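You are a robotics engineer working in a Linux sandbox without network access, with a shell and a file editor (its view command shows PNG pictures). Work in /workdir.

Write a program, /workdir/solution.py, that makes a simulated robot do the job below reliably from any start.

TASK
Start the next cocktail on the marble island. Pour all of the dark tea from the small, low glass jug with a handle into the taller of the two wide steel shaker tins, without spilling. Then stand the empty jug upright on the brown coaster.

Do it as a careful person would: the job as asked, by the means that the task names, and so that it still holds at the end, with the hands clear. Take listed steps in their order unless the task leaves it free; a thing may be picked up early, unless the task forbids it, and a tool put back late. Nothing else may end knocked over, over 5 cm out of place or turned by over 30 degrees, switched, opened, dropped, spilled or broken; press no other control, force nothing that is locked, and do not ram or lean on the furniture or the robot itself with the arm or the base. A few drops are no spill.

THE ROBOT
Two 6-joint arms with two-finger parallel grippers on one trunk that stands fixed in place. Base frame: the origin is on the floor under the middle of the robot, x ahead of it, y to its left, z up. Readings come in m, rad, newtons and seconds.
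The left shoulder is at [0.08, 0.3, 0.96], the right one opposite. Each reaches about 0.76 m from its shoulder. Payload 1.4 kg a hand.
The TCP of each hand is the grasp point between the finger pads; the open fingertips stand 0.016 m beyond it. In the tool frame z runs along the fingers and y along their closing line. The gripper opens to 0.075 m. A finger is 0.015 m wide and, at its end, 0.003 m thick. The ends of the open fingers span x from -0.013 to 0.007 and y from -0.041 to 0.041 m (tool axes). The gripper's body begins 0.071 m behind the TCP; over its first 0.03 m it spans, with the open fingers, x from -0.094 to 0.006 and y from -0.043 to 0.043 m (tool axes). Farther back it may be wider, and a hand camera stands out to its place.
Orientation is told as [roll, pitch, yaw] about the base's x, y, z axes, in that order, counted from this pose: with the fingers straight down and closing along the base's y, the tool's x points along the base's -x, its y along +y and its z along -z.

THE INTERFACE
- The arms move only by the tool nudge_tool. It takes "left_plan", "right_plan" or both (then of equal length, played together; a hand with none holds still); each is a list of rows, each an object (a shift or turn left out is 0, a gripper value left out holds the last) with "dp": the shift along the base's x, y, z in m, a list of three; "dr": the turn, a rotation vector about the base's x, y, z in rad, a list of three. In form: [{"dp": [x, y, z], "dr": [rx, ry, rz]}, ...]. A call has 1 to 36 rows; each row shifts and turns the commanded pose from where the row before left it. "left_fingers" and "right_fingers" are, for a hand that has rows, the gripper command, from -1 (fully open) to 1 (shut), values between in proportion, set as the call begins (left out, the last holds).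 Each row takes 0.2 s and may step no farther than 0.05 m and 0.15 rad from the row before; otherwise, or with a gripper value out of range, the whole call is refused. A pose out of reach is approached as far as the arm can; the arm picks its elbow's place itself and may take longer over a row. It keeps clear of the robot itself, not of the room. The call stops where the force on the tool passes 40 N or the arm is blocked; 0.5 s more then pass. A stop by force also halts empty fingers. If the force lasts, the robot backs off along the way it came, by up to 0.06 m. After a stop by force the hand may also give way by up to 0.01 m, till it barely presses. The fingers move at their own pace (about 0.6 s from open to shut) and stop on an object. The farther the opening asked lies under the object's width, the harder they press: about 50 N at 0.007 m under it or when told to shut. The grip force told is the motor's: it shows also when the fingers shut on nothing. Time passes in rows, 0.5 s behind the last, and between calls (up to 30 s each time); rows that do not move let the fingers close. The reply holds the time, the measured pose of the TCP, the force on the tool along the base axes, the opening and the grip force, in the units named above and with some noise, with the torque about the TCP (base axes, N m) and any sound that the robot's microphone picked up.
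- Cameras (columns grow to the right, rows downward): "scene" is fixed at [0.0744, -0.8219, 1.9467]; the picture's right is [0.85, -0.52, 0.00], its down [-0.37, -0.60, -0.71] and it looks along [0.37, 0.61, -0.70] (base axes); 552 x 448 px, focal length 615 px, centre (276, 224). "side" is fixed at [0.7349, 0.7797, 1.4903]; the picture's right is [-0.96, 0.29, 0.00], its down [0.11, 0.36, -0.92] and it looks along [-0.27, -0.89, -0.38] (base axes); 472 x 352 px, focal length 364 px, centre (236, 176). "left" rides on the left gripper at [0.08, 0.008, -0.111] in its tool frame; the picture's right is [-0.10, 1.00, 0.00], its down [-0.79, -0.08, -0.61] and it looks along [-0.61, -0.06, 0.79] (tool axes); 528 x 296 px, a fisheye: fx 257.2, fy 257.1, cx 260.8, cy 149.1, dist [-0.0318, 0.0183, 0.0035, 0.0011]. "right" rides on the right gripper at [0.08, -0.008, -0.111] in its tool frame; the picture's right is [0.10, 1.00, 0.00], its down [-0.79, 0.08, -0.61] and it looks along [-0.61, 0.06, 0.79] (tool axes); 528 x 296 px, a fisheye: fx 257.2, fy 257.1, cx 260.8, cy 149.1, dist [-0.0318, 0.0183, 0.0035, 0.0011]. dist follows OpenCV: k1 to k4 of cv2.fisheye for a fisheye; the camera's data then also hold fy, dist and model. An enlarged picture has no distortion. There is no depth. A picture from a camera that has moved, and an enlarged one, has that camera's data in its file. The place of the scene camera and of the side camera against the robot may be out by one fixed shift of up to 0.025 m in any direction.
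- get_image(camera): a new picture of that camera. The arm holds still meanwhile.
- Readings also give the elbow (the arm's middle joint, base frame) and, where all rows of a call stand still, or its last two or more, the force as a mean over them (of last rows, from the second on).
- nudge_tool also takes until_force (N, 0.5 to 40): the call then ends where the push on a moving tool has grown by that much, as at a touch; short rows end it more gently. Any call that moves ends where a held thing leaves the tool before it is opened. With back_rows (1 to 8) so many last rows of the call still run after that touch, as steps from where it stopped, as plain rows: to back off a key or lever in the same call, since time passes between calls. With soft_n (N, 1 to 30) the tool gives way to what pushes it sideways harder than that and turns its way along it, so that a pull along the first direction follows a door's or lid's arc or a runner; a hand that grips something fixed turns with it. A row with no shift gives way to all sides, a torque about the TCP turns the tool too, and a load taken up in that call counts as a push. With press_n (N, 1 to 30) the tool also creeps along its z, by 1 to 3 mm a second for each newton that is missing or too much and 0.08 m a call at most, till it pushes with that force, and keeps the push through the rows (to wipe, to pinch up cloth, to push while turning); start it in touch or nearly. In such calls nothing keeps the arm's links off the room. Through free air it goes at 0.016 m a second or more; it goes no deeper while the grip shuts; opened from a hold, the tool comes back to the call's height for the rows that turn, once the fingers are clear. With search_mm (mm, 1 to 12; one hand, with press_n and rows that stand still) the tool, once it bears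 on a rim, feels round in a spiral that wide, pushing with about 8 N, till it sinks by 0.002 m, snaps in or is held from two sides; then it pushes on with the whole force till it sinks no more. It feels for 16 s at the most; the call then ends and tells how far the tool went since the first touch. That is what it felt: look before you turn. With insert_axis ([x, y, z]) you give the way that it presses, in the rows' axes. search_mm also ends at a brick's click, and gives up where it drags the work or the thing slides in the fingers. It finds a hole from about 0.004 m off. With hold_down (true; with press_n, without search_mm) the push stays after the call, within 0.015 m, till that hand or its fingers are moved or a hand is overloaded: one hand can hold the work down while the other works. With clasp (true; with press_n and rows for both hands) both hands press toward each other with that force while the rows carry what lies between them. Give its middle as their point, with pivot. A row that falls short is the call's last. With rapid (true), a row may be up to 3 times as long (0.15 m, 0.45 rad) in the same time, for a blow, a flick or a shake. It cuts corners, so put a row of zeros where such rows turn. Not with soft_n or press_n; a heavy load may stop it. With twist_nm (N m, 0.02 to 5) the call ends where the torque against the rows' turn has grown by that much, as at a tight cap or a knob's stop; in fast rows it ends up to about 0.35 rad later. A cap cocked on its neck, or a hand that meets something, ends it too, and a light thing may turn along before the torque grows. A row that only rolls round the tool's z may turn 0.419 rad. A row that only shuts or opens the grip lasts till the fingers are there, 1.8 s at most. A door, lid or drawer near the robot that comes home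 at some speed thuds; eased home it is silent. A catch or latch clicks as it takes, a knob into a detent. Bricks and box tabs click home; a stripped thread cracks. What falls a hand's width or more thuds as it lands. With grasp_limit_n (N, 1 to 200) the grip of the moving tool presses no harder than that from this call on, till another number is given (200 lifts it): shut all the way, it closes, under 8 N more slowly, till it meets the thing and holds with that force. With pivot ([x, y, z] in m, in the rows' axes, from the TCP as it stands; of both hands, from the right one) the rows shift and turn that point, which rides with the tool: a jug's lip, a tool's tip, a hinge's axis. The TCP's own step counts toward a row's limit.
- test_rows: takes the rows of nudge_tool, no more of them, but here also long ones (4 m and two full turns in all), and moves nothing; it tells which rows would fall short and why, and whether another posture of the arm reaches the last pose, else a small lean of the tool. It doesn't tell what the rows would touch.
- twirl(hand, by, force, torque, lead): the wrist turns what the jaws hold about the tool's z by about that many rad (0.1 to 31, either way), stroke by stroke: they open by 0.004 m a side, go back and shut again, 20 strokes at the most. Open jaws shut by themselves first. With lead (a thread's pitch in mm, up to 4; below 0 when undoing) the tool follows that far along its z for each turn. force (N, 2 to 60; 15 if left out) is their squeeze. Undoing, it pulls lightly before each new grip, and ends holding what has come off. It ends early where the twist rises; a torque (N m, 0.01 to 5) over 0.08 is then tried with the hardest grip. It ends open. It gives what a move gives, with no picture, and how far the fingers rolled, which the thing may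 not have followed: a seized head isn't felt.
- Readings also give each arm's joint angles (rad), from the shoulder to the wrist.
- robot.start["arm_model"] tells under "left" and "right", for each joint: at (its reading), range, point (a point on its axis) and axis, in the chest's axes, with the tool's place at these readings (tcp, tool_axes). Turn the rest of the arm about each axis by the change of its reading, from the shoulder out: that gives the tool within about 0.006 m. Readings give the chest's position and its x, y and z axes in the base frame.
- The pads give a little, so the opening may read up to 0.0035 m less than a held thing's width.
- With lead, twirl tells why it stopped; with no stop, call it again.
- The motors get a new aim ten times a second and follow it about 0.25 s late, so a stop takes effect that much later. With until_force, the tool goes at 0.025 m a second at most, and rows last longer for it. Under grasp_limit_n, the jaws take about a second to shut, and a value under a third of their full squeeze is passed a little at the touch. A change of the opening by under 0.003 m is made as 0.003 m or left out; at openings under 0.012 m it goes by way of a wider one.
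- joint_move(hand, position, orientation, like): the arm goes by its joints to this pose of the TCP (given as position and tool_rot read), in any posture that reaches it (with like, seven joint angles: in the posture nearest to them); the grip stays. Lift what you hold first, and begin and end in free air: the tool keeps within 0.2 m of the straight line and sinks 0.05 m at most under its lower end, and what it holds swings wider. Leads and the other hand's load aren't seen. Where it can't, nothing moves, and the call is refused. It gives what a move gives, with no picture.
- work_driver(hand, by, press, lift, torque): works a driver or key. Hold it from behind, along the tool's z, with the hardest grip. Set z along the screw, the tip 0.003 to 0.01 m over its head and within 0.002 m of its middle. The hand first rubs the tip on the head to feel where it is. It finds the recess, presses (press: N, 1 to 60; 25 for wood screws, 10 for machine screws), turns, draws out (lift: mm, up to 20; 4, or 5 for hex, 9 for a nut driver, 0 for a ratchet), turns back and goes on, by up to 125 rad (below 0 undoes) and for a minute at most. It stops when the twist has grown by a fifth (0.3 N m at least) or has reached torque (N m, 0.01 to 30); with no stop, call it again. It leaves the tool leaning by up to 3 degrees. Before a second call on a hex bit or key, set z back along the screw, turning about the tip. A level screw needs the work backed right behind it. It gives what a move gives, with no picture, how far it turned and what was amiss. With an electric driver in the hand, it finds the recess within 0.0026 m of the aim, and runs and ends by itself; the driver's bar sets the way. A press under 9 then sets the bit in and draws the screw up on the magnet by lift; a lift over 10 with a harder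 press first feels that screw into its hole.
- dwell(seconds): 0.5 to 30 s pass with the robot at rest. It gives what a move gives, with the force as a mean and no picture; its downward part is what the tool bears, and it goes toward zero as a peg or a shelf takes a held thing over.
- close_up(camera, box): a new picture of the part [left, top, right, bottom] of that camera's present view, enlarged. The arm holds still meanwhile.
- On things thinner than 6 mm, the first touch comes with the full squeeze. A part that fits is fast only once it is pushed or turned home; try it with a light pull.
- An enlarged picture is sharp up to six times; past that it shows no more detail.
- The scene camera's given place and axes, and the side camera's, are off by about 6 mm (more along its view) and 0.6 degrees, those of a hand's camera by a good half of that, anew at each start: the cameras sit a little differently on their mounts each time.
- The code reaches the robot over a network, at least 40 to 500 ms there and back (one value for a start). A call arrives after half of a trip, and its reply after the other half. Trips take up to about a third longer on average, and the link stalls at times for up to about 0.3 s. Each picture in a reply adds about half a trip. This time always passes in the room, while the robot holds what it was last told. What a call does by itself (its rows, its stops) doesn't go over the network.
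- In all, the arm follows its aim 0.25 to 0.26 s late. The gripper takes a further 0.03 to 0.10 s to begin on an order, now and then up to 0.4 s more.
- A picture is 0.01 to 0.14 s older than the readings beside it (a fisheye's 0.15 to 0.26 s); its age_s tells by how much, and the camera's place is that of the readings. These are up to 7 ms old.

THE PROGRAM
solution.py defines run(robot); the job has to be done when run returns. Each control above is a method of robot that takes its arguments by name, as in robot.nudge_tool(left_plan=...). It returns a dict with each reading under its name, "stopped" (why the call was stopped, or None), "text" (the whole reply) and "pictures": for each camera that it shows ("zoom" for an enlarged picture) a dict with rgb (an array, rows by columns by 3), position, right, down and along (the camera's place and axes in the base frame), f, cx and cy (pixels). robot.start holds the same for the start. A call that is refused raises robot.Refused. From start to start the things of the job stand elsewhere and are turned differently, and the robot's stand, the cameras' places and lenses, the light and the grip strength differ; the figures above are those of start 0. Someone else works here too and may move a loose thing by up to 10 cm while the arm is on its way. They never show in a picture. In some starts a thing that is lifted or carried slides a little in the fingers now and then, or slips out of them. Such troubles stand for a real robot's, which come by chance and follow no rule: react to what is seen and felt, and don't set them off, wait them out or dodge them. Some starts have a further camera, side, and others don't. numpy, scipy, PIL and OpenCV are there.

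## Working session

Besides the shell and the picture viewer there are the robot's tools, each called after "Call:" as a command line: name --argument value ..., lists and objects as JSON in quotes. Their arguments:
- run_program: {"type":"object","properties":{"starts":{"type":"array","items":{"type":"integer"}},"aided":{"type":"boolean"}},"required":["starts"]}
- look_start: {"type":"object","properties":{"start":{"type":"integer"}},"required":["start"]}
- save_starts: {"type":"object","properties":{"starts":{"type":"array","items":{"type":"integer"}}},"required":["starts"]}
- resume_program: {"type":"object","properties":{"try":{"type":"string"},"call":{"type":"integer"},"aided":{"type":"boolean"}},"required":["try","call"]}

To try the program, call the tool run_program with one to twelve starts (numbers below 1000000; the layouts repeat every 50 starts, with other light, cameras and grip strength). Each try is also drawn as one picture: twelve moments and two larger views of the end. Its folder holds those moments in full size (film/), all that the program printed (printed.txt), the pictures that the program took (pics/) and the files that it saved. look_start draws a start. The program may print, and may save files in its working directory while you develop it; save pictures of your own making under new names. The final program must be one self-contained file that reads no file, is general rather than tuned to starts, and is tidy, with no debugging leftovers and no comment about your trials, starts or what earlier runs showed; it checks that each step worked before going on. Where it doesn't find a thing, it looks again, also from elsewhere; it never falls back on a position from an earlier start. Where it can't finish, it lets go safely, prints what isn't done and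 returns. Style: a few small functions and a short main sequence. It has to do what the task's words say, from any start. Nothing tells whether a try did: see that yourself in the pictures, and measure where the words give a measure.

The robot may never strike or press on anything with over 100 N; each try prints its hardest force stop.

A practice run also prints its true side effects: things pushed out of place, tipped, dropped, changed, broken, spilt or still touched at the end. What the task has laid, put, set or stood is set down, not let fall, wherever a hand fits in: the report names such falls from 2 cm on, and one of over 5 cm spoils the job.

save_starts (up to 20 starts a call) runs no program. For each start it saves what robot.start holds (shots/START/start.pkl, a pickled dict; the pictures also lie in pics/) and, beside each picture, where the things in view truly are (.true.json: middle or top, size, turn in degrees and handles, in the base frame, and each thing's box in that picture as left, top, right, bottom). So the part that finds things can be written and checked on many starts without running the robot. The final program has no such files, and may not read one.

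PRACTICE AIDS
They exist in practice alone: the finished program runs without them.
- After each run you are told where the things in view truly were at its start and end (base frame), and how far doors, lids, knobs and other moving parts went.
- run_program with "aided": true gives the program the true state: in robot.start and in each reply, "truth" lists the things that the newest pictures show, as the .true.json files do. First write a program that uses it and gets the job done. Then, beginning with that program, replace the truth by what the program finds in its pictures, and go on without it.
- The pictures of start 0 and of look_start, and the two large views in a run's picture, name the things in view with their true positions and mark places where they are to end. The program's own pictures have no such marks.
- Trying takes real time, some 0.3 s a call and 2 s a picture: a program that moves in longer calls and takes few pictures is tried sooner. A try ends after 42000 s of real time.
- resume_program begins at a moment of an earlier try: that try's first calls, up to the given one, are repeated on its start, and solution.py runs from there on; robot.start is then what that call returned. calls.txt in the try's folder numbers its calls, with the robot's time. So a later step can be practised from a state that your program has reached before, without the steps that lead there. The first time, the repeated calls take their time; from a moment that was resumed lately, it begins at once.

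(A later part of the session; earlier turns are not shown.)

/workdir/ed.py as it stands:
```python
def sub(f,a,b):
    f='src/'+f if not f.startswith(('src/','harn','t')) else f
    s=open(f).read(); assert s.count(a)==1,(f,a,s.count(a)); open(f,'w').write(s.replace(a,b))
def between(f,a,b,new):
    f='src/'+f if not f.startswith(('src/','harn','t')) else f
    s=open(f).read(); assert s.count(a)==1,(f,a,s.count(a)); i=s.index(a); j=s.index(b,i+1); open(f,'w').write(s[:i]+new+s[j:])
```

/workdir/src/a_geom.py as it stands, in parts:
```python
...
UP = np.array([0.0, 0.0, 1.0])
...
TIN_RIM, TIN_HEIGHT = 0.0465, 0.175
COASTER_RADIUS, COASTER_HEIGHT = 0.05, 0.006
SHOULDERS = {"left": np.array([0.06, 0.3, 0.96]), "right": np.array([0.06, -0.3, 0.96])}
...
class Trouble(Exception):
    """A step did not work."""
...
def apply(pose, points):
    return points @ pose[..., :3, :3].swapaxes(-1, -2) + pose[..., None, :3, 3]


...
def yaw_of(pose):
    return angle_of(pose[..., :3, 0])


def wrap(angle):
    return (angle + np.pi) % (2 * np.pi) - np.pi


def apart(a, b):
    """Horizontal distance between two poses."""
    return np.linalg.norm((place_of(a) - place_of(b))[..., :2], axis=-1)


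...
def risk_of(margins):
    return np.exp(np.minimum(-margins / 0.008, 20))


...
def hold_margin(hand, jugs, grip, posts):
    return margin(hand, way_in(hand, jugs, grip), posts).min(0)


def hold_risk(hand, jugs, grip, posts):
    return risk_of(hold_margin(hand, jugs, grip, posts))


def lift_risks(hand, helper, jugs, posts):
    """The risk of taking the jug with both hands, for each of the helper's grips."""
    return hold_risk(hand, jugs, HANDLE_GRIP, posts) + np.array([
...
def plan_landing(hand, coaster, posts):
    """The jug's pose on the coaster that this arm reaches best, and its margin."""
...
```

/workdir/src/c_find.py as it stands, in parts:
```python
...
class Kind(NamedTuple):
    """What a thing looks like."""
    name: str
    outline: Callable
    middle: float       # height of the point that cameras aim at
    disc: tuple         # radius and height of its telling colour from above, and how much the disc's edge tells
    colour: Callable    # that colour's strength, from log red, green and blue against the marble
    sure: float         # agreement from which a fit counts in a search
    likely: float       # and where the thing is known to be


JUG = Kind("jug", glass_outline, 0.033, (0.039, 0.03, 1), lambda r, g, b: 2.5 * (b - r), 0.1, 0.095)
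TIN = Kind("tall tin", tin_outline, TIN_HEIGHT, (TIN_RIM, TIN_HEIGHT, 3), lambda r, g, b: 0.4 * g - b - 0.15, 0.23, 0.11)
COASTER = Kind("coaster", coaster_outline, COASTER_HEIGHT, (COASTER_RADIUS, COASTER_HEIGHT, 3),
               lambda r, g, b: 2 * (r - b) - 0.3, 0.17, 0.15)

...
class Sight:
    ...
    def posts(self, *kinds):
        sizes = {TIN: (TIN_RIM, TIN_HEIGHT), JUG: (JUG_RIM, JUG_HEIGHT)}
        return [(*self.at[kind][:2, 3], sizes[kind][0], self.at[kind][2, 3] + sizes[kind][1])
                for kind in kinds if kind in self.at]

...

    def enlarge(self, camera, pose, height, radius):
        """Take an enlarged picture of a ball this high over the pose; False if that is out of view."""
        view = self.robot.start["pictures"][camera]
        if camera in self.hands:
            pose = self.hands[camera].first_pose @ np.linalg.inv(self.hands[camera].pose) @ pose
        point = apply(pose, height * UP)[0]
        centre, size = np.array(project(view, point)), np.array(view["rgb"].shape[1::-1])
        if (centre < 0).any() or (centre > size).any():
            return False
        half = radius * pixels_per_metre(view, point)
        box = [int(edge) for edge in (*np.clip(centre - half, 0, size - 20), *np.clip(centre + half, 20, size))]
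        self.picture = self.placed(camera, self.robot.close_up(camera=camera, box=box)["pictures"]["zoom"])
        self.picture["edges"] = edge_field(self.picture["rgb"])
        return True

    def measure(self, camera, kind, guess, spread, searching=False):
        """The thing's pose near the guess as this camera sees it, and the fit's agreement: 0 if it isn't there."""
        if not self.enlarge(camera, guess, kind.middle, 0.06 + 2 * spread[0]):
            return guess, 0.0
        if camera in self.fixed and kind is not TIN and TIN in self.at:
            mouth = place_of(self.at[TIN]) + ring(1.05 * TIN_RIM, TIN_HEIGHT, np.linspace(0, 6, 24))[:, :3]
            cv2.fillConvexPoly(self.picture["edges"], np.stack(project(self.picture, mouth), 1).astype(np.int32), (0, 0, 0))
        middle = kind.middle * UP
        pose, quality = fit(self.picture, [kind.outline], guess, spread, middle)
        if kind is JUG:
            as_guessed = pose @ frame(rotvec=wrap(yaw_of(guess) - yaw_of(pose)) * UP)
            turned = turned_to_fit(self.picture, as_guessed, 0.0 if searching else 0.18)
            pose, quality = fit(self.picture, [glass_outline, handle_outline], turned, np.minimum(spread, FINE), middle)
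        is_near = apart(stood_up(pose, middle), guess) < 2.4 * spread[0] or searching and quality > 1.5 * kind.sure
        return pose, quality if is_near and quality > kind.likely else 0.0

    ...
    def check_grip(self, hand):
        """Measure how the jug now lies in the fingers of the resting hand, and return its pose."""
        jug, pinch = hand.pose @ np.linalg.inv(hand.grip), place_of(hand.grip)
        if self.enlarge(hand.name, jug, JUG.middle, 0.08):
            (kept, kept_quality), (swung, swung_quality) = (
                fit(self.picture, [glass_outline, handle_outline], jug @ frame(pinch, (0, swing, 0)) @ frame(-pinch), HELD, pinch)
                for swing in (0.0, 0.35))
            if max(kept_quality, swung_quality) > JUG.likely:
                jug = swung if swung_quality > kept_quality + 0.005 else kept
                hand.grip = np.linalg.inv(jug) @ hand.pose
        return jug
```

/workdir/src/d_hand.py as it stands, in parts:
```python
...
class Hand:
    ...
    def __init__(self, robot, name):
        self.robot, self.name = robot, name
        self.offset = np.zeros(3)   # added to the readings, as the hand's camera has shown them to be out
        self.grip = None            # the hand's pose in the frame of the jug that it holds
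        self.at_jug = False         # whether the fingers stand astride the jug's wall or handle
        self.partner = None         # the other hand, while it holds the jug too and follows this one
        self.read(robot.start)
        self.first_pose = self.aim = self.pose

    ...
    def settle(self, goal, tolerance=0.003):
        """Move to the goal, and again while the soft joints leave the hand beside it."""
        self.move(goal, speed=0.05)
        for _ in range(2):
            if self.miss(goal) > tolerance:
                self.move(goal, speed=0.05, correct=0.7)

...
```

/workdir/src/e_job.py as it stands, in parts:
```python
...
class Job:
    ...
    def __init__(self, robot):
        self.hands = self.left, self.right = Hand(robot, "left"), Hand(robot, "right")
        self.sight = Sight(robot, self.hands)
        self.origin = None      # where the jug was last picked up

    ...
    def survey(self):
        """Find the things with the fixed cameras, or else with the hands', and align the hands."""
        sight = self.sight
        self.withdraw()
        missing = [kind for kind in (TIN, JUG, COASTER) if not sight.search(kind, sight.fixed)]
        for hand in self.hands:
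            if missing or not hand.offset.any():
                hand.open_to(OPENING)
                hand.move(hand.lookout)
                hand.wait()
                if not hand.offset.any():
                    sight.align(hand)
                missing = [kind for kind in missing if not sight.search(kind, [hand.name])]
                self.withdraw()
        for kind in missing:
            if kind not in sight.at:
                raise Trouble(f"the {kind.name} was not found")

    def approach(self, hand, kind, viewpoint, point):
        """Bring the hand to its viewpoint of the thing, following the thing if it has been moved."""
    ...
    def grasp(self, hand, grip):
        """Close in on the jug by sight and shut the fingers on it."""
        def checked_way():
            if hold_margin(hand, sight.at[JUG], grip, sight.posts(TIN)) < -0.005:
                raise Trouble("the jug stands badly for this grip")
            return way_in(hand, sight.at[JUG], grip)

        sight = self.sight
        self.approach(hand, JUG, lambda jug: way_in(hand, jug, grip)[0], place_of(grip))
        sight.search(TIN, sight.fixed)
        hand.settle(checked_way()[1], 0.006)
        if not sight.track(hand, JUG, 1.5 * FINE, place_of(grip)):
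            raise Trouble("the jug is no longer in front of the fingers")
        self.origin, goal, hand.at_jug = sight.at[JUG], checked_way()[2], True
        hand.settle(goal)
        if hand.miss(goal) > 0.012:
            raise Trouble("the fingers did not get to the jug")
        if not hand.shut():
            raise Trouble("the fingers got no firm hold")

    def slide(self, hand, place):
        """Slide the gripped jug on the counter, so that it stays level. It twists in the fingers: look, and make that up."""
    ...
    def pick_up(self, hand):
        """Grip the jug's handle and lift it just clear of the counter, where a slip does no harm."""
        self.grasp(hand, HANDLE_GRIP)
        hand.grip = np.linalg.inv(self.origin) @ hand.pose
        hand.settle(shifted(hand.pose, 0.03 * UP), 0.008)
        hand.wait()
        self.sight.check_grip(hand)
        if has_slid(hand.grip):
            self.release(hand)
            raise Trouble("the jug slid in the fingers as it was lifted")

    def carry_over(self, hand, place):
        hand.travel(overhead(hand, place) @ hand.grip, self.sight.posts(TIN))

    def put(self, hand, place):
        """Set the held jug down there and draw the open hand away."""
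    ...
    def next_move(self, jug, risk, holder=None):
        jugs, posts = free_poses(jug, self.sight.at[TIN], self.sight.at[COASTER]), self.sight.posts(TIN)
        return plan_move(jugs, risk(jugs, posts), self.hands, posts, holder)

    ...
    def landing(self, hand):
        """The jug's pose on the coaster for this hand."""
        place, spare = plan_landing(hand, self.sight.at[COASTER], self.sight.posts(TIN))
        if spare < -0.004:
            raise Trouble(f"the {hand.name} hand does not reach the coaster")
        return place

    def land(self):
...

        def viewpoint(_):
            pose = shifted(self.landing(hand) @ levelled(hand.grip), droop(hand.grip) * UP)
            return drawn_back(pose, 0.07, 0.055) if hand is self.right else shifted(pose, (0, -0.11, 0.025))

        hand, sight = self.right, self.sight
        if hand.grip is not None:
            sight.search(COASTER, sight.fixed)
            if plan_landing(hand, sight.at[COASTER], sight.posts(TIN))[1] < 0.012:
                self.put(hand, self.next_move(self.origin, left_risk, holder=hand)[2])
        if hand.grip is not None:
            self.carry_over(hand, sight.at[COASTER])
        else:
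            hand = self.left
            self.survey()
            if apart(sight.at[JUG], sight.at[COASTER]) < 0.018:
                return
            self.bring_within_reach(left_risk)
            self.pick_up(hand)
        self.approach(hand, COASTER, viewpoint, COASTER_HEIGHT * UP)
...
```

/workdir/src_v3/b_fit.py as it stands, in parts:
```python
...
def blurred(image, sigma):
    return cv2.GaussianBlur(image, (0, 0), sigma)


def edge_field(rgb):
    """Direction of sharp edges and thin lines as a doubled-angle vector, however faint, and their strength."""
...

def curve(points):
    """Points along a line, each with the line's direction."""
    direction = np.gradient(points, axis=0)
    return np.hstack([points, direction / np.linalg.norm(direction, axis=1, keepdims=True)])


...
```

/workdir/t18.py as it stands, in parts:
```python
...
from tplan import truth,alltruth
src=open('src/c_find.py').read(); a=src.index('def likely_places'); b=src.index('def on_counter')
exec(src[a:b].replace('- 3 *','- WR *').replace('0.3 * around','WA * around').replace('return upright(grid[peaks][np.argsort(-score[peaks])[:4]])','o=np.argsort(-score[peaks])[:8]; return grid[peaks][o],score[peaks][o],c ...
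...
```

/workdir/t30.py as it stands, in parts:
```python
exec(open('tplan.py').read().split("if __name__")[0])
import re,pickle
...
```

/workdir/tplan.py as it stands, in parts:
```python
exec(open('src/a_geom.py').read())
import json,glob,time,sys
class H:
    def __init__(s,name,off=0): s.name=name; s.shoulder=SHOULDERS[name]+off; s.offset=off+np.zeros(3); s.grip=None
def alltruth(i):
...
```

```bash
cd /workdir && python - <<'EOF'
from ed import *
sub('a_geom.py','COASTER_RADIUS, COASTER_HEIGHT = 0.05, 0.006','COASTER_RADIUS, COASTER_HEIGHT = 0.0507, 0.006')
sub('b_fit.py','''def curve(points):''','''def brownness(rgb):
    """A grey picture in which cork is light, whatever its grain and shadows."""
    red, _, blue = np.moveaxis(blurred(rgb.astype(np.float32), 1.0) + 8, -1, 0)
    return np.dstack([400 * (red - blue) / (red + blue)] * 3)


def curve(points):''')
sub('c_find.py','''    likely: float       # and where the thing is known to be
''','''    likely: float       # and where the thing is known to be
    image: Callable = np.asarray    # makes the picture in which its outline shows best
''')
sub('c_find.py','0.17, 0.15)','0.26, 0.18, brownness)')
sub('c_find.py','''    def enlarge(self, camera, pose, height, radius):
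        """Take an enlarged picture of a ball this high over the pose; False if that is out of view."""''','''    def enlarge(self, camera, kind, pose, radius):
        """Take an enlarged picture of the thing at this pose; False if that is out of view."""''')
sub('c_find.py','point = apply(pose, height * UP)[0]','point = apply(pose, kind.middle * UP)[0]')
sub('c_find.py','edge_field(self.picture["rgb"])','edge_field(kind.image(self.picture["rgb"]))')
sub('c_find.py','self.enlarge(camera, guess, kind.middle, 0.06','self.enlarge(camera, kind, guess, 0.06')
sub('c_find.py','self.enlarge(hand.name, jug, JUG.middle, 0.08)','self.enlarge(hand.name, JUG, jug, 0.08)')
sub('a_geom.py','''def hold_risk(hand, jugs, grip, posts):
    return risk_of(hold_margin(hand, jugs, grip, posts))
''','''def hold_risk(hand, jugs, grip, posts):
    """The risk of taking the jug so; it is higher where that has failed before."""
    failures = sum((apart(jugs, jug) < 0.025) & (abs(wrap(yaw_of(jugs) - yaw_of(jug))) < 0.3)
                   for tried, jug in hand.failures if tried is grip)
    return risk_of(hold_margin(hand, jugs, grip, posts)) + 0.15 * failures
''')
sub('d_hand.py','''        self.partner = None ''','''        self.failures = []          # grips that did not work, each with the jug's pose
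        self.partner = None ''')
sub('e_job.py','''        sight = self.sight
        self.approach(hand, JUG,''','''        sight = self.sight
        hand.failures.append((grip, sight.at[JUG]))
        self.approach(hand, JUG,''')
sub('e_job.py','''            raise Trouble("the fingers got no firm hold")
''','''            raise Trouble("the fingers got no firm hold")
        hand.failures.pop()
''')
sub('tplan.py','s.grip=None','s.grip=None; s.failures=[]')
between('e_job.py','''            if plan_landing(hand, sight.at[COASTER], sight.posts(TIN))[1] < 0.012:''','            self.carry_over(hand, sight.at[COASTER])','''            self.origin = self.next_move(self.origin, left_risk, holder=hand)[2]
        if hand.grip is not None and plan_landing(hand, sight.at[COASTER], sight.posts(TIN))[1] > 0.012:
''')
sub('e_job.py','''        sight.check_grip(hand)
        self.put(hand, self.landing(hand))
''','''        sight.check_grip(hand)
        hand.settle(viewpoint(None), 0.008)
        self.put(hand, self.landing(hand))
''')
sub('e_job.py','# where the jug was last picked up','# where the jug was picked up, or is to be set down if it has to be')
EOF
./mk.sh; sed -n '/def landing/,/^def run/p' src/e_job.py
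```

```text
1202 solution.py
    def landing(self, hand):
        """The jug's pose on the coaster for this hand."""
        place, spare = plan_landing(hand, self.sight.at[COASTER], self.sight.posts(TIN))
        if spare < -0.004:
            raise Trouble(f"the {hand.name} hand does not reach the coaster")
        return place

    def land(self):
        """Stand the jug on the coaster, by way of the left hand if the right one does not reach it well."""
        def left_risk(jugs, posts):
            return hold_risk(self.left, jugs, HANDLE_GRIP, posts)

        def viewpoint(_):
            pose = shifted(self.landing(hand) @ levelled(hand.grip), droop(hand.grip) * UP)
            return drawn_back(pose, 0.07, 0.055) if hand is self.right else shifted(pose, (0, -0.11, 0.025))

        hand, sight = self.right, self.sight
        if hand.grip is not None:
            sight.search(COASTER, sight.fixed)
            self.origin = self.next_move(self.origin, left_risk, holder=hand)[2]
        if hand.grip is not None and plan_landing(hand, sight.at[COASTER], sight.posts(TIN))[1] > 0.012:
            self.carry_over(hand, sight.at[COASTER])
        else:
            hand = self.left
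            self.survey()
            if apart(sight.at[JUG], sight.at[COASTER]) < 0.018:
                return
            self.bring_within_reach(left_risk)
            self.pick_up(hand)
        self.approach(hand, COASTER, viewpoint, COASTER_HEIGHT * UP)
        sight.check_grip(hand)
        hand.settle(viewpoint(None), 0.008)
        self.put(hand, self.landing(hand))
        hand.wait()
        (jug, jug_seen), (coaster, coaster_seen) = (sight.measure(hand.name, kind, sight.at[kind], NEAR) for kind in (JUG, COASTER))
        if not jug_seen or apart(jug, coaster if coaster_seen else sight.at[COASTER]) > 0.022:
            raise Trouble("the jug is not seen on the middle of the coaster")
        self.withdraw()


def run(robot):
```

Call:
run_program --starts '[28,29,30,31,32,33,34,35,36,37,39]' --aided true

```text
start 28: the program ran to its end; ended at 324 s after 188 calls; force stops 0; side effects: none; picture: runs/039_start28/film.png
truly, at the start (base frame, m): small glass jug middle [0.551, 0.066, 0.948], turned 4.0 degrees; large shaker tin middle [0.605, -0.07, 1.003], turned -30.0 degrees; coaster middle [0.522, 0.281, 0.918], turned 52.0 degrees; tall cocktail glass middle [0.65, -0.423, 0.994], turned 90.0 degrees; ice cube middle [0.635, -0.417, 1.054], turned 71.0 degrees; vodka bottle middle [0.68, 0.343, 1.067], turned 82.0 degrees; ice cube middle [0.665, -0.414, 1.055], turned -56.0 degrees; tall cocktail glass middle [0.646, -0.522, 0.994], turned 90.0 degrees; long bar spoon middle [0.807, 0.173, 0.921], turned -175.0 degrees; black napkin middle [0.778, 0.126, 0.917], its own corners [[0.871, 0.06, 0.916], [0.872, 0.066, 0.917], [0.864, 0.064, 0.918], [0.864, 0.066, 0.919]], 26% lying open; steel jigger middle [0.814,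 0.222, 0.976], turned 90.0 degrees; lime wedge middle [0.808, -0.441, 0.95], turned -130.0 degrees; wooden cork stopper middle [0.68, 0.343, 1.219], turned 82.0 degrees
truly, at the end (base frame, m): small glass jug middle [0.513, 0.273, 0.954], turned -1.0 degrees; large shaker tin middle [0.605, -0.07, 1.003], turned -30.0 degrees; coaster middle [0.522, 0.281, 0.918], turned 52.0 degrees; ice cube middle [0.635, -0.417, 1.054], turned 71.0 degrees; tall cocktail glass middle [0.65, -0.423, 0.994], turned 90.0 degrees; ice cube middle [0.665, -0.414, 1.055], turned -56.0 degrees; vodka bottle middle [0.68, 0.343, 1.067], turned 82.0 degrees
truly, parts that move: island barware drawer slides from 0 (shut) to 400 (open) mm: 0 at the start, 0 to 0 on the way, 0 at the end

start 29: the program ran to its end; ended at 336 s after 204 calls; force stops 0; side effects: none; picture: runs/039_start29/film.png
truly, at the start (base frame, m): small glass jug middle [0.611, -0.051, 0.948], turned -17.0 degrees; large shaker tin middle [0.628, -0.215, 1.003], turned 159.0 degrees; coaster middle [0.562, 0.075, 0.918], turned 90.0 degrees; vodka bottle middle [0.73, 0.243, 1.067], turned 82.0 degrees; tall cocktail glass middle [0.7, -0.523, 0.994], turned 90.0 degrees; ice cube middle [0.685, -0.517, 1.054], turned 71.0 degrees; ice cube middle [0.715, -0.514, 1.055], turned -56.0 degrees
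truly, at the end (base frame, m): small glass jug middle [0.565, 0.072, 0.954], turned 39.0 degrees; large shaker tin middle [0.628, -0.215, 1.003], turned 159.0 degrees; coaster middle [0.562, 0.075, 0.918], turned 90.0 degrees
truly, parts that move: island barware drawer slides from 0 (shut) to 400 (open) mm: 0 at the start, 0 to 0 on the way, 0 at the end
Trouble while pouring the tea into the tall tin: the jug slid in the fingers as it was lifted.

start 30: the program ran to its end; ended at 416 s after 217 calls; force stops 0; side effects: none; picture: runs/039_start30/film.png
truly, at the start (base frame, m): small glass jug middle [0.603, 0.017, 0.948], turned 176.0 degrees; large shaker tin middle [0.64, -0.104, 1.003], turned -174.0 degrees; coaster middle [0.528, 0.246, 0.918], turned 117.0 degrees; vodka bottle middle [0.68, 0.293, 1.067], turned 82.0 degrees; tall cocktail glass middle [0.65, -0.473, 0.994], turned 90.0 degrees; ice cube middle [0.635, -0.467, 1.054], turned 71.0 degrees; ice cube middle [0.665, -0.464, 1.055], turned -56.0 degrees; tall cocktail glass middle [0.646, -0.572, 0.994], turned 90.0 degrees; long bar spoon middle [0.807, 0.123, 0.921], turned -175.0 degrees; wooden cork stopper middle [0.68, 0.293, 1.219], turned 82.0 degrees; steel jigger middle [0.814, 0.172, 0.976], turned 90.0 degrees; black napkin middle [0.778, 0.076, 0.917], its own corners [[0.871, 0.01, 0.916], [0.872, 0.016, 0.917], [0.864, 0.014, 0.918], [0.864, 0.016, 0.919]], 26% lying open
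truly, at the end (base frame, m): small glass jug middle [0.517, 0.251, 0.954], turned -7.0 degrees; large shaker tin middle [0.64, -0.104, 1.003], turned -174.0 degrees; coaster middle [0.528, 0.246, 0.918], turned 117.0 degrees; ice cube middle [0.635, -0.467, 1.054], turned 71.0 degrees; vodka bottle middle [0.68, 0.293, 1.067], turned 82.0 degrees; tall cocktail glass middle [0.65, -0.473, 0.994], turned 90.0 degrees; ice cube middle [0.665, -0.464, 1.055], turned -56.0 degrees
truly, parts that move: island barware drawer slides from 0 (shut) to 400 (open) mm: 0 at the start, 0 to 0 on the way, 0 at the end

start 31: the program ran to its end; ended at 339 s after 174 calls; force stops 0; side effects: none; picture: runs/039_start31/film.png
truly, at the start (base frame, m): small glass jug middle [0.563, -0.005, 0.948], turned 49.0 degrees; large shaker tin middle [0.635, -0.222, 1.003], turned -11.0 degrees; coaster middle [0.547, 0.205, 0.918], turned 5.0 degrees; vodka bottle middle [0.68, 0.293, 1.067], turned 82.0 degrees; tall cocktail glass middle [0.65, -0.473, 0.994], turned 90.0 degrees; tall cocktail glass middle [0.646, -0.572, 0.994], turned 90.0 degrees; long bar spoon middle [0.807, 0.123, 0.921], turned -175.0 degrees; wooden cork stopper middle [0.68, 0.293, 1.219], turned 82.0 degrees; steel jigger middle [0.814, 0.172, 0.976], turned 90.0 degrees; black napkin middle [0.778, 0.076, 0.917], its own corners [[0.871, 0.01, 0.916], [0.872, 0.016, 0.917], [0.864, 0.014, 0.918], [0.864, 0.016, 0.919]], 26% lying open
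truly, at the end (base frame, m): small glass jug middle [0.536, 0.198, 0.954], turned 48.0 degrees; large shaker tin middle [0.635, -0.222, 1.003], turned -11.0 degrees; coaster middle [0.547, 0.205, 0.918], turned 5.0 degrees; vodka bottle middle [0.68, 0.293, 1.067], turned 82.0 degrees; tall cocktail glass middle [0.65, -0.473, 0.994], turned 90.0 degrees
truly, parts that move: island barware drawer slides from 0 (shut) to 400 (open) mm: 0 at the start, 0 to 0 on the way, 0 at the end
Trouble while pouring the tea into the tall tin: the jug slid in the fingers as it was lifted.

start 32: the program ran to its end; ended at 328 s after 186 calls; force stops 0; side effects: none; picture: runs/039_start32/film.png
truly, at the start (base frame, m): small glass jug middle [0.589, 0.077, 0.948], turned -79.0 degrees; large shaker tin middle [0.641, -0.069, 1.003], turned 160.0 degrees; coaster middle [0.548, 0.291, 0.918], turned 16.0 degrees; tall cocktail glass middle [0.65, -0.423, 0.994], turned 90.0 degrees; ice cube middle [0.635, -0.417, 1.054], turned 71.0 degrees; vodka bottle middle [0.68, 0.343, 1.067], turned 82.0 degrees; ice cube middle [0.665, -0.414, 1.055], turned -56.0 degrees; tall cocktail glass middle [0.646, -0.522, 0.994], turned 90.0 degrees; ice cube middle [0.636, -0.515, 1.055], turned 70.0 degrees; ice cube middle [0.661, -0.523, 1.057], turned -94.0 degrees; long bar spoon middle [0.807, 0.173, 0.921], turned -175.0 degrees; black napkin middle [0.778, 0.126, 0.917], its own corners [[0.871, 0.06, 0.916], [0.872, 0.066, 0.917], [0.864, 0.064, 0.918], [0.864, 0.066, 0.919]], 26% lying open; steel jigger middle [0.814, 0.222, 0.976], turned 90.0 degrees; wooden cork stopper middle [0.68, 0.343, 1.219], turned 82.0 degrees; lime wedge middle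 [0.808, -0.441, 0.95], turned -130.0 degrees
truly, at the end (base frame, m): small glass jug middle [0.535, 0.287, 0.954], turned -2.0 degrees; large shaker tin middle [0.641, -0.069, 1.003], turned 160.0 degrees; coaster middle [0.549, 0.291, 0.918], turned 16.0 degrees; ice cube middle [0.635, -0.417, 1.054], turned 71.0 degrees; tall cocktail glass middle [0.65, -0.423, 0.994], turned 90.0 degrees; ice cube middle [0.665, -0.414, 1.055], turned -56.0 degrees; vodka bottle middle [0.68, 0.343, 1.067], turned 82.0 degrees; ice cube middle [0.636, -0.515, 1.055], turned 70.0 degrees
truly, parts that move: island barware drawer slides from 0 (shut) to 400 (open) mm: 0 at the start, 0 to 0 on the way, 0 at the end

start 33: the program ran to its end; ended at 339 s after 189 calls; force stops 0; side effects: none; picture: runs/039_start33/film.png
truly, at the start (base frame, m): small glass jug middle [0.611, 0.026, 0.948], turned -46.0 degrees; large shaker tin middle [0.694, -0.144, 1.003], turned -17.0 degrees; coaster middle [0.583, 0.262, 0.918], turned -168.0 degrees; vodka bottle middle [0.73, 0.293, 1.067], turned 82.0 degrees; tall cocktail glass middle [0.7, -0.473, 0.994], turned 90.0 degrees; ice cube middle [0.685, -0.467, 1.054], turned 71.0 degrees; ice cube middle [0.715, -0.464, 1.055], turned -56.0 degrees; tall cocktail glass middle [0.696, -0.572, 0.994], turned 90.0 degrees
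truly, at the end (base frame, m): small glass jug middle [0.574, 0.269, 0.954], turned -3.0 degrees; large shaker tin middle [0.694, -0.144, 1.003], turned -17.0 degrees; coaster middle [0.583, 0.262, 0.918], turned -168.0 degrees
truly, parts that move: island barware drawer slides from 0 (shut) to 400 (open) mm: 0 at the start, 0 to 0 on the way, 0 at the end

start 34: the program ran to its end; ended at 266 s after 145 calls; force stops 0; side effects: none; picture: runs/039_start34/film.png
truly, at the start (base frame, m): small glass jug middle [0.603, -0.014, 0.948], turned 1.0 degrees; large shaker tin middle [0.622, -0.282, 1.003], turned 25.0 degrees; coaster middle [0.552, 0.205, 0.918], turned 3.0 degrees; vodka bottle middle [0.68, 0.243, 1.067], turned 82.0 degrees; tall cocktail glass middle [0.65, -0.523, 0.994], turned 90.0 degrees; ice cube middle [0.635, -0.517, 1.054], turned 71.0 degrees; ice cube middle [0.665, -0.514, 1.055], turned -56.0 degrees; tall cocktail glass middle [0.646, -0.622, 0.994], turned 90.0 degrees; island barware drawer middle [0.748, -0.075, 0.763], slid to 0.0 (shut 0.0, open 0.4); wooden cork stopper middle [0.68, 0.243, 1.219], turned 82.0 degrees; long bar spoon middle [0.807, 0.073, 0.921], turned -175.0 degrees
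truly, at the end (base frame, m): small glass jug middle [0.539, 0.196, 0.954], turned 49.0 degrees; large shaker tin middle [0.622, -0.282, 1.003], turned 25.0 degrees; coaster middle [0.552, 0.205, 0.918], turned 3.0 degrees; vodka bottle middle [0.68, 0.243, 1.067], turned 82.0 degrees; ice cube middle [0.635, -0.517, 1.054], turned 71.0 degrees
truly, parts that move: island barware drawer slides from 0 (shut) to 400 (open) mm: 0 at the start, 0 to 0 on the way, 0 at the end

start 35: the program ran to its end; ended at 314 s after 192 calls; force stops 0; side effects: none; picture: runs/039_start35/film.png
truly, at the start (base frame, m): small glass jug middle [0.569, 0.052, 0.948], turned 3.0 degrees; large shaker tin middle [0.604, -0.165, 1.003], turned -6.0 degrees; coaster middle [0.537, 0.257, 0.918], turned -170.0 degrees; tall cocktail glass middle [0.65, -0.423, 0.994], turned 90.0 degrees; ice cube middle [0.635, -0.417, 1.054], turned 71.0 degrees; vodka bottle middle [0.68, 0.343, 1.067], turned 82.0 degrees; ice cube middle [0.665, -0.414, 1.055], turned -56.0 degrees; tall cocktail glass middle [0.646, -0.522, 0.994], turned 90.0 degrees; ice cube middle [0.636, -0.515, 1.055], turned 70.0 degrees; ice cube middle [0.661, -0.523, 1.057], turned -94.0 degrees; long bar spoon middle [0.807, 0.173, 0.921], turned -175.0 degrees; black napkin middle [0.778, 0.126, 0.917], its own corners [[0.871, 0.06, 0.916], [0.872, 0.066, 0.917], [0.864, 0.064, 0.918], [0.864, 0.066, 0.919]], 26% lying open; steel jigger middle [0.814, 0.222, 0.976], turned 90.0 degrees; wooden cork stopper middle [0.68, 0.343, 1.219], turned 82.0 degrees; lime wedge middle [0.808, -0.441, 0.95], turned -130.0 degrees
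truly, at the end (base frame, m): small glass jug middle [0.531, 0.261, 0.954], turned -3.0 degrees; large shaker tin middle [0.604, -0.165, 1.003], turned -6.0 degrees; coaster middle [0.537, 0.257, 0.918], turned -170.0 degrees; ice cube middle [0.635, -0.417, 1.054], turned 71.0 degrees; tall cocktail glass middle [0.65, -0.423, 0.994], turned 90.0 degrees; ice cube middle [0.665, -0.414, 1.055], turned -56.0 degrees; vodka bottle middle [0.68, 0.343, 1.067], turned 82.0 degrees; ice cube middle [0.636, -0.515, 1.055], turned 70.0 degrees
truly, parts that move: island barware drawer slides from 0 (shut) to 400 (open) mm: 0 at the start, 0 to 0 on the way, 0 at the end

start 36: the program ran to its end; ended at 389 s after 251 calls; force stops 0; side effects: none; picture: runs/039_start36/film.png
truly, at the start (base frame, m): small glass jug middle [0.578, 0.071, 0.948], turned 178.0 degrees; large shaker tin middle [0.626, -0.173, 1.003], turned -33.0 degrees; coaster middle [0.525, 0.247, 0.918], turned -147.0 degrees; vodka bottle middle [0.68, 0.293, 1.067], turned 82.0 degrees; tall cocktail glass middle [0.65, -0.473, 0.994], turned 90.0 degrees; ice cube middle [0.635, -0.467, 1.054], turned 71.0 degrees; ice cube middle [0.665, -0.464, 1.055], turned -56.0 degrees; tall cocktail glass middle [0.646, -0.572, 0.994], turned 90.0 degrees; ice cube middle [0.636, -0.565, 1.055], turned 70.0 degrees; ice cube middle [0.661, -0.573, 1.057], turned -94.0 degrees; long bar spoon middle [0.807, 0.123, 0.921], turned -175.0 degrees; wooden cork stopper middle [0.68, 0.293, 1.219], turned 82.0 degrees; steel jigger middle [0.814, 0.172, 0.976], turned 90.0 degrees; black napkin middle [0.778, 0.076, 0.917], its own corners [[0.871, 0.01, 0.916], [0.872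, 0.016, 0.917], [0.864, 0.014, 0.918], [0.864, 0.016, 0.919]], 26% lying open
truly, at the end (base frame, m): small glass jug middle [0.516, 0.254, 0.954], turned -4.0 degrees; large shaker tin middle [0.626, -0.173, 1.003], turned -33.0 degrees; coaster middle [0.525, 0.247, 0.918], turned -147.0 degrees; ice cube middle [0.635, -0.467, 1.054], turned 71.0 degrees; vodka bottle middle [0.68, 0.293, 1.067], turned 82.0 degrees; tall cocktail glass middle [0.65, -0.473, 0.994], turned 90.0 degrees
truly, parts that move: island barware drawer slides from 0 (shut) to 400 (open) mm: 0 at the start, 0 to 0 on the way, 0 at the end
Trouble while pouring the tea into the tall tin: the jug stands badly for this grip.

start 37: the program ran to its end; ended at 241 s after 146 calls; force stops 0; side effects: none; picture: runs/039_start37/film.png
truly, at the start (base frame, m): small glass jug middle [0.588, 0.004, 0.948], turned 90.0 degrees; large shaker tin middle [0.51, -0.194, 1.003], turned -53.0 degrees; coaster middle [0.465, 0.179, 0.918], turned -168.0 degrees; vodka bottle middle [0.63, 0.293, 1.067], turned 82.0 degrees; tall cocktail glass middle [0.6, -0.473, 0.994], turned 90.0 degrees; ice cube middle [0.585, -0.467, 1.054], turned 71.0 degrees; ice cube middle [0.615, -0.464, 1.055], turned -56.0 degrees; tall cocktail glass middle [0.596, -0.572, 0.994], turned 90.0 degrees; ice cube middle [0.586, -0.565, 1.055], turned 70.0 degrees; ice cube middle [0.611, -0.573, 1.057], turned -94.0 degrees
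truly, at the end (base frame, m): small glass jug middle [0.458, 0.176, 0.954], turned 49.0 degrees; large shaker tin middle [0.51, -0.194, 1.003], turned -53.0 degrees; coaster middle [0.465, 0.179, 0.918], turned -168.0 degrees; ice cube middle [0.585, -0.467, 1.054], turned 71.0 degrees; vodka bottle middle [0.63, 0.293, 1.067], turned 82.0 degrees; tall cocktail glass middle [0.6, -0.473, 0.994], turned 90.0 degrees; ice cube middle [0.615, -0.464, 1.055], turned -56.0 degrees; ice cube middle [0.586, -0.565, 1.055], turned 70.0 degrees; wooden cork stopper middle [0.63, 0.293, 1.219], turned 82.0 degrees; tall cocktail glass middle [0.596, -0.572, 0.994], turned 90.0 degrees
truly, parts that move: island barware drawer slides from 0 (shut) to 400 (open) mm: 0 at the start, 0 to 0 on the way, 0 at the end

start 39: the program ran to its end; ended at 365 s after 193 calls; force stops 0; side effects: none; picture: runs/039_start39/film.png
truly, at the start (base frame, m): small glass jug middle [0.638, 0.054, 0.948], turned 90.0 degrees; large shaker tin middle [0.634, -0.1, 1.003], turned 142.0 degrees; coaster middle [0.564, 0.189, 0.918], turned 83.0 degrees; tall cocktail glass middle [0.65, -0.423, 0.994], turned 90.0 degrees; vodka bottle middle [0.68, 0.343, 1.067], turned 82.0 degrees; ice cube middle [0.635, -0.417, 1.054], turned 71.0 degrees; ice cube middle [0.665, -0.414, 1.055], turned -56.0 degrees; tall cocktail glass middle [0.646, -0.522, 0.994], turned 90.0 degrees; ice cube middle [0.636, -0.515, 1.055], turned 70.0 degrees; ice cube middle [0.661, -0.523, 1.057], turned -94.0 degrees; long bar spoon middle [0.807, 0.173, 0.921], turned -175.0 degrees; black napkin middle [0.778, 0.126, 0.917], its own corners [[0.871, 0.06, 0.916], [0.872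, 0.066, 0.917], [0.864, 0.064, 0.918], [0.864, 0.066, 0.919]], 26% lying open; steel jigger middle [0.814, 0.222, 0.976], turned 90.0 degrees; wooden cork stopper middle [0.68, 0.343, 1.219], turned 82.0 degrees; lime wedge middle [0.808, -0.441, 0.95], turned -130.0 degrees
truly, at the end (base frame, m): small glass jug middle [0.551, 0.188, 0.954], turned -13.0 degrees; large shaker tin middle [0.634, -0.1, 1.003], turned 142.0 degrees; coaster middle [0.564, 0.189, 0.918], turned 83.0 degrees; ice cube middle [0.635, -0.417, 1.054], turned 71.0 degrees; tall cocktail glass middle [0.65, -0.423, 0.994], turned 90.0 degrees; ice cube middle [0.665, -0.414, 1.055], turned -56.0 degrees; vodka bottle middle [0.68, 0.343, 1.067], turned 82.0 degrees; ice cube middle [0.636, -0.515, 1.055], turned 70.0 degrees
truly, parts that move: island barware drawer slides from 0 (shut) to 400 (open) mm: 0 at the start, 0 to 0 on the way, 0 at the end
```

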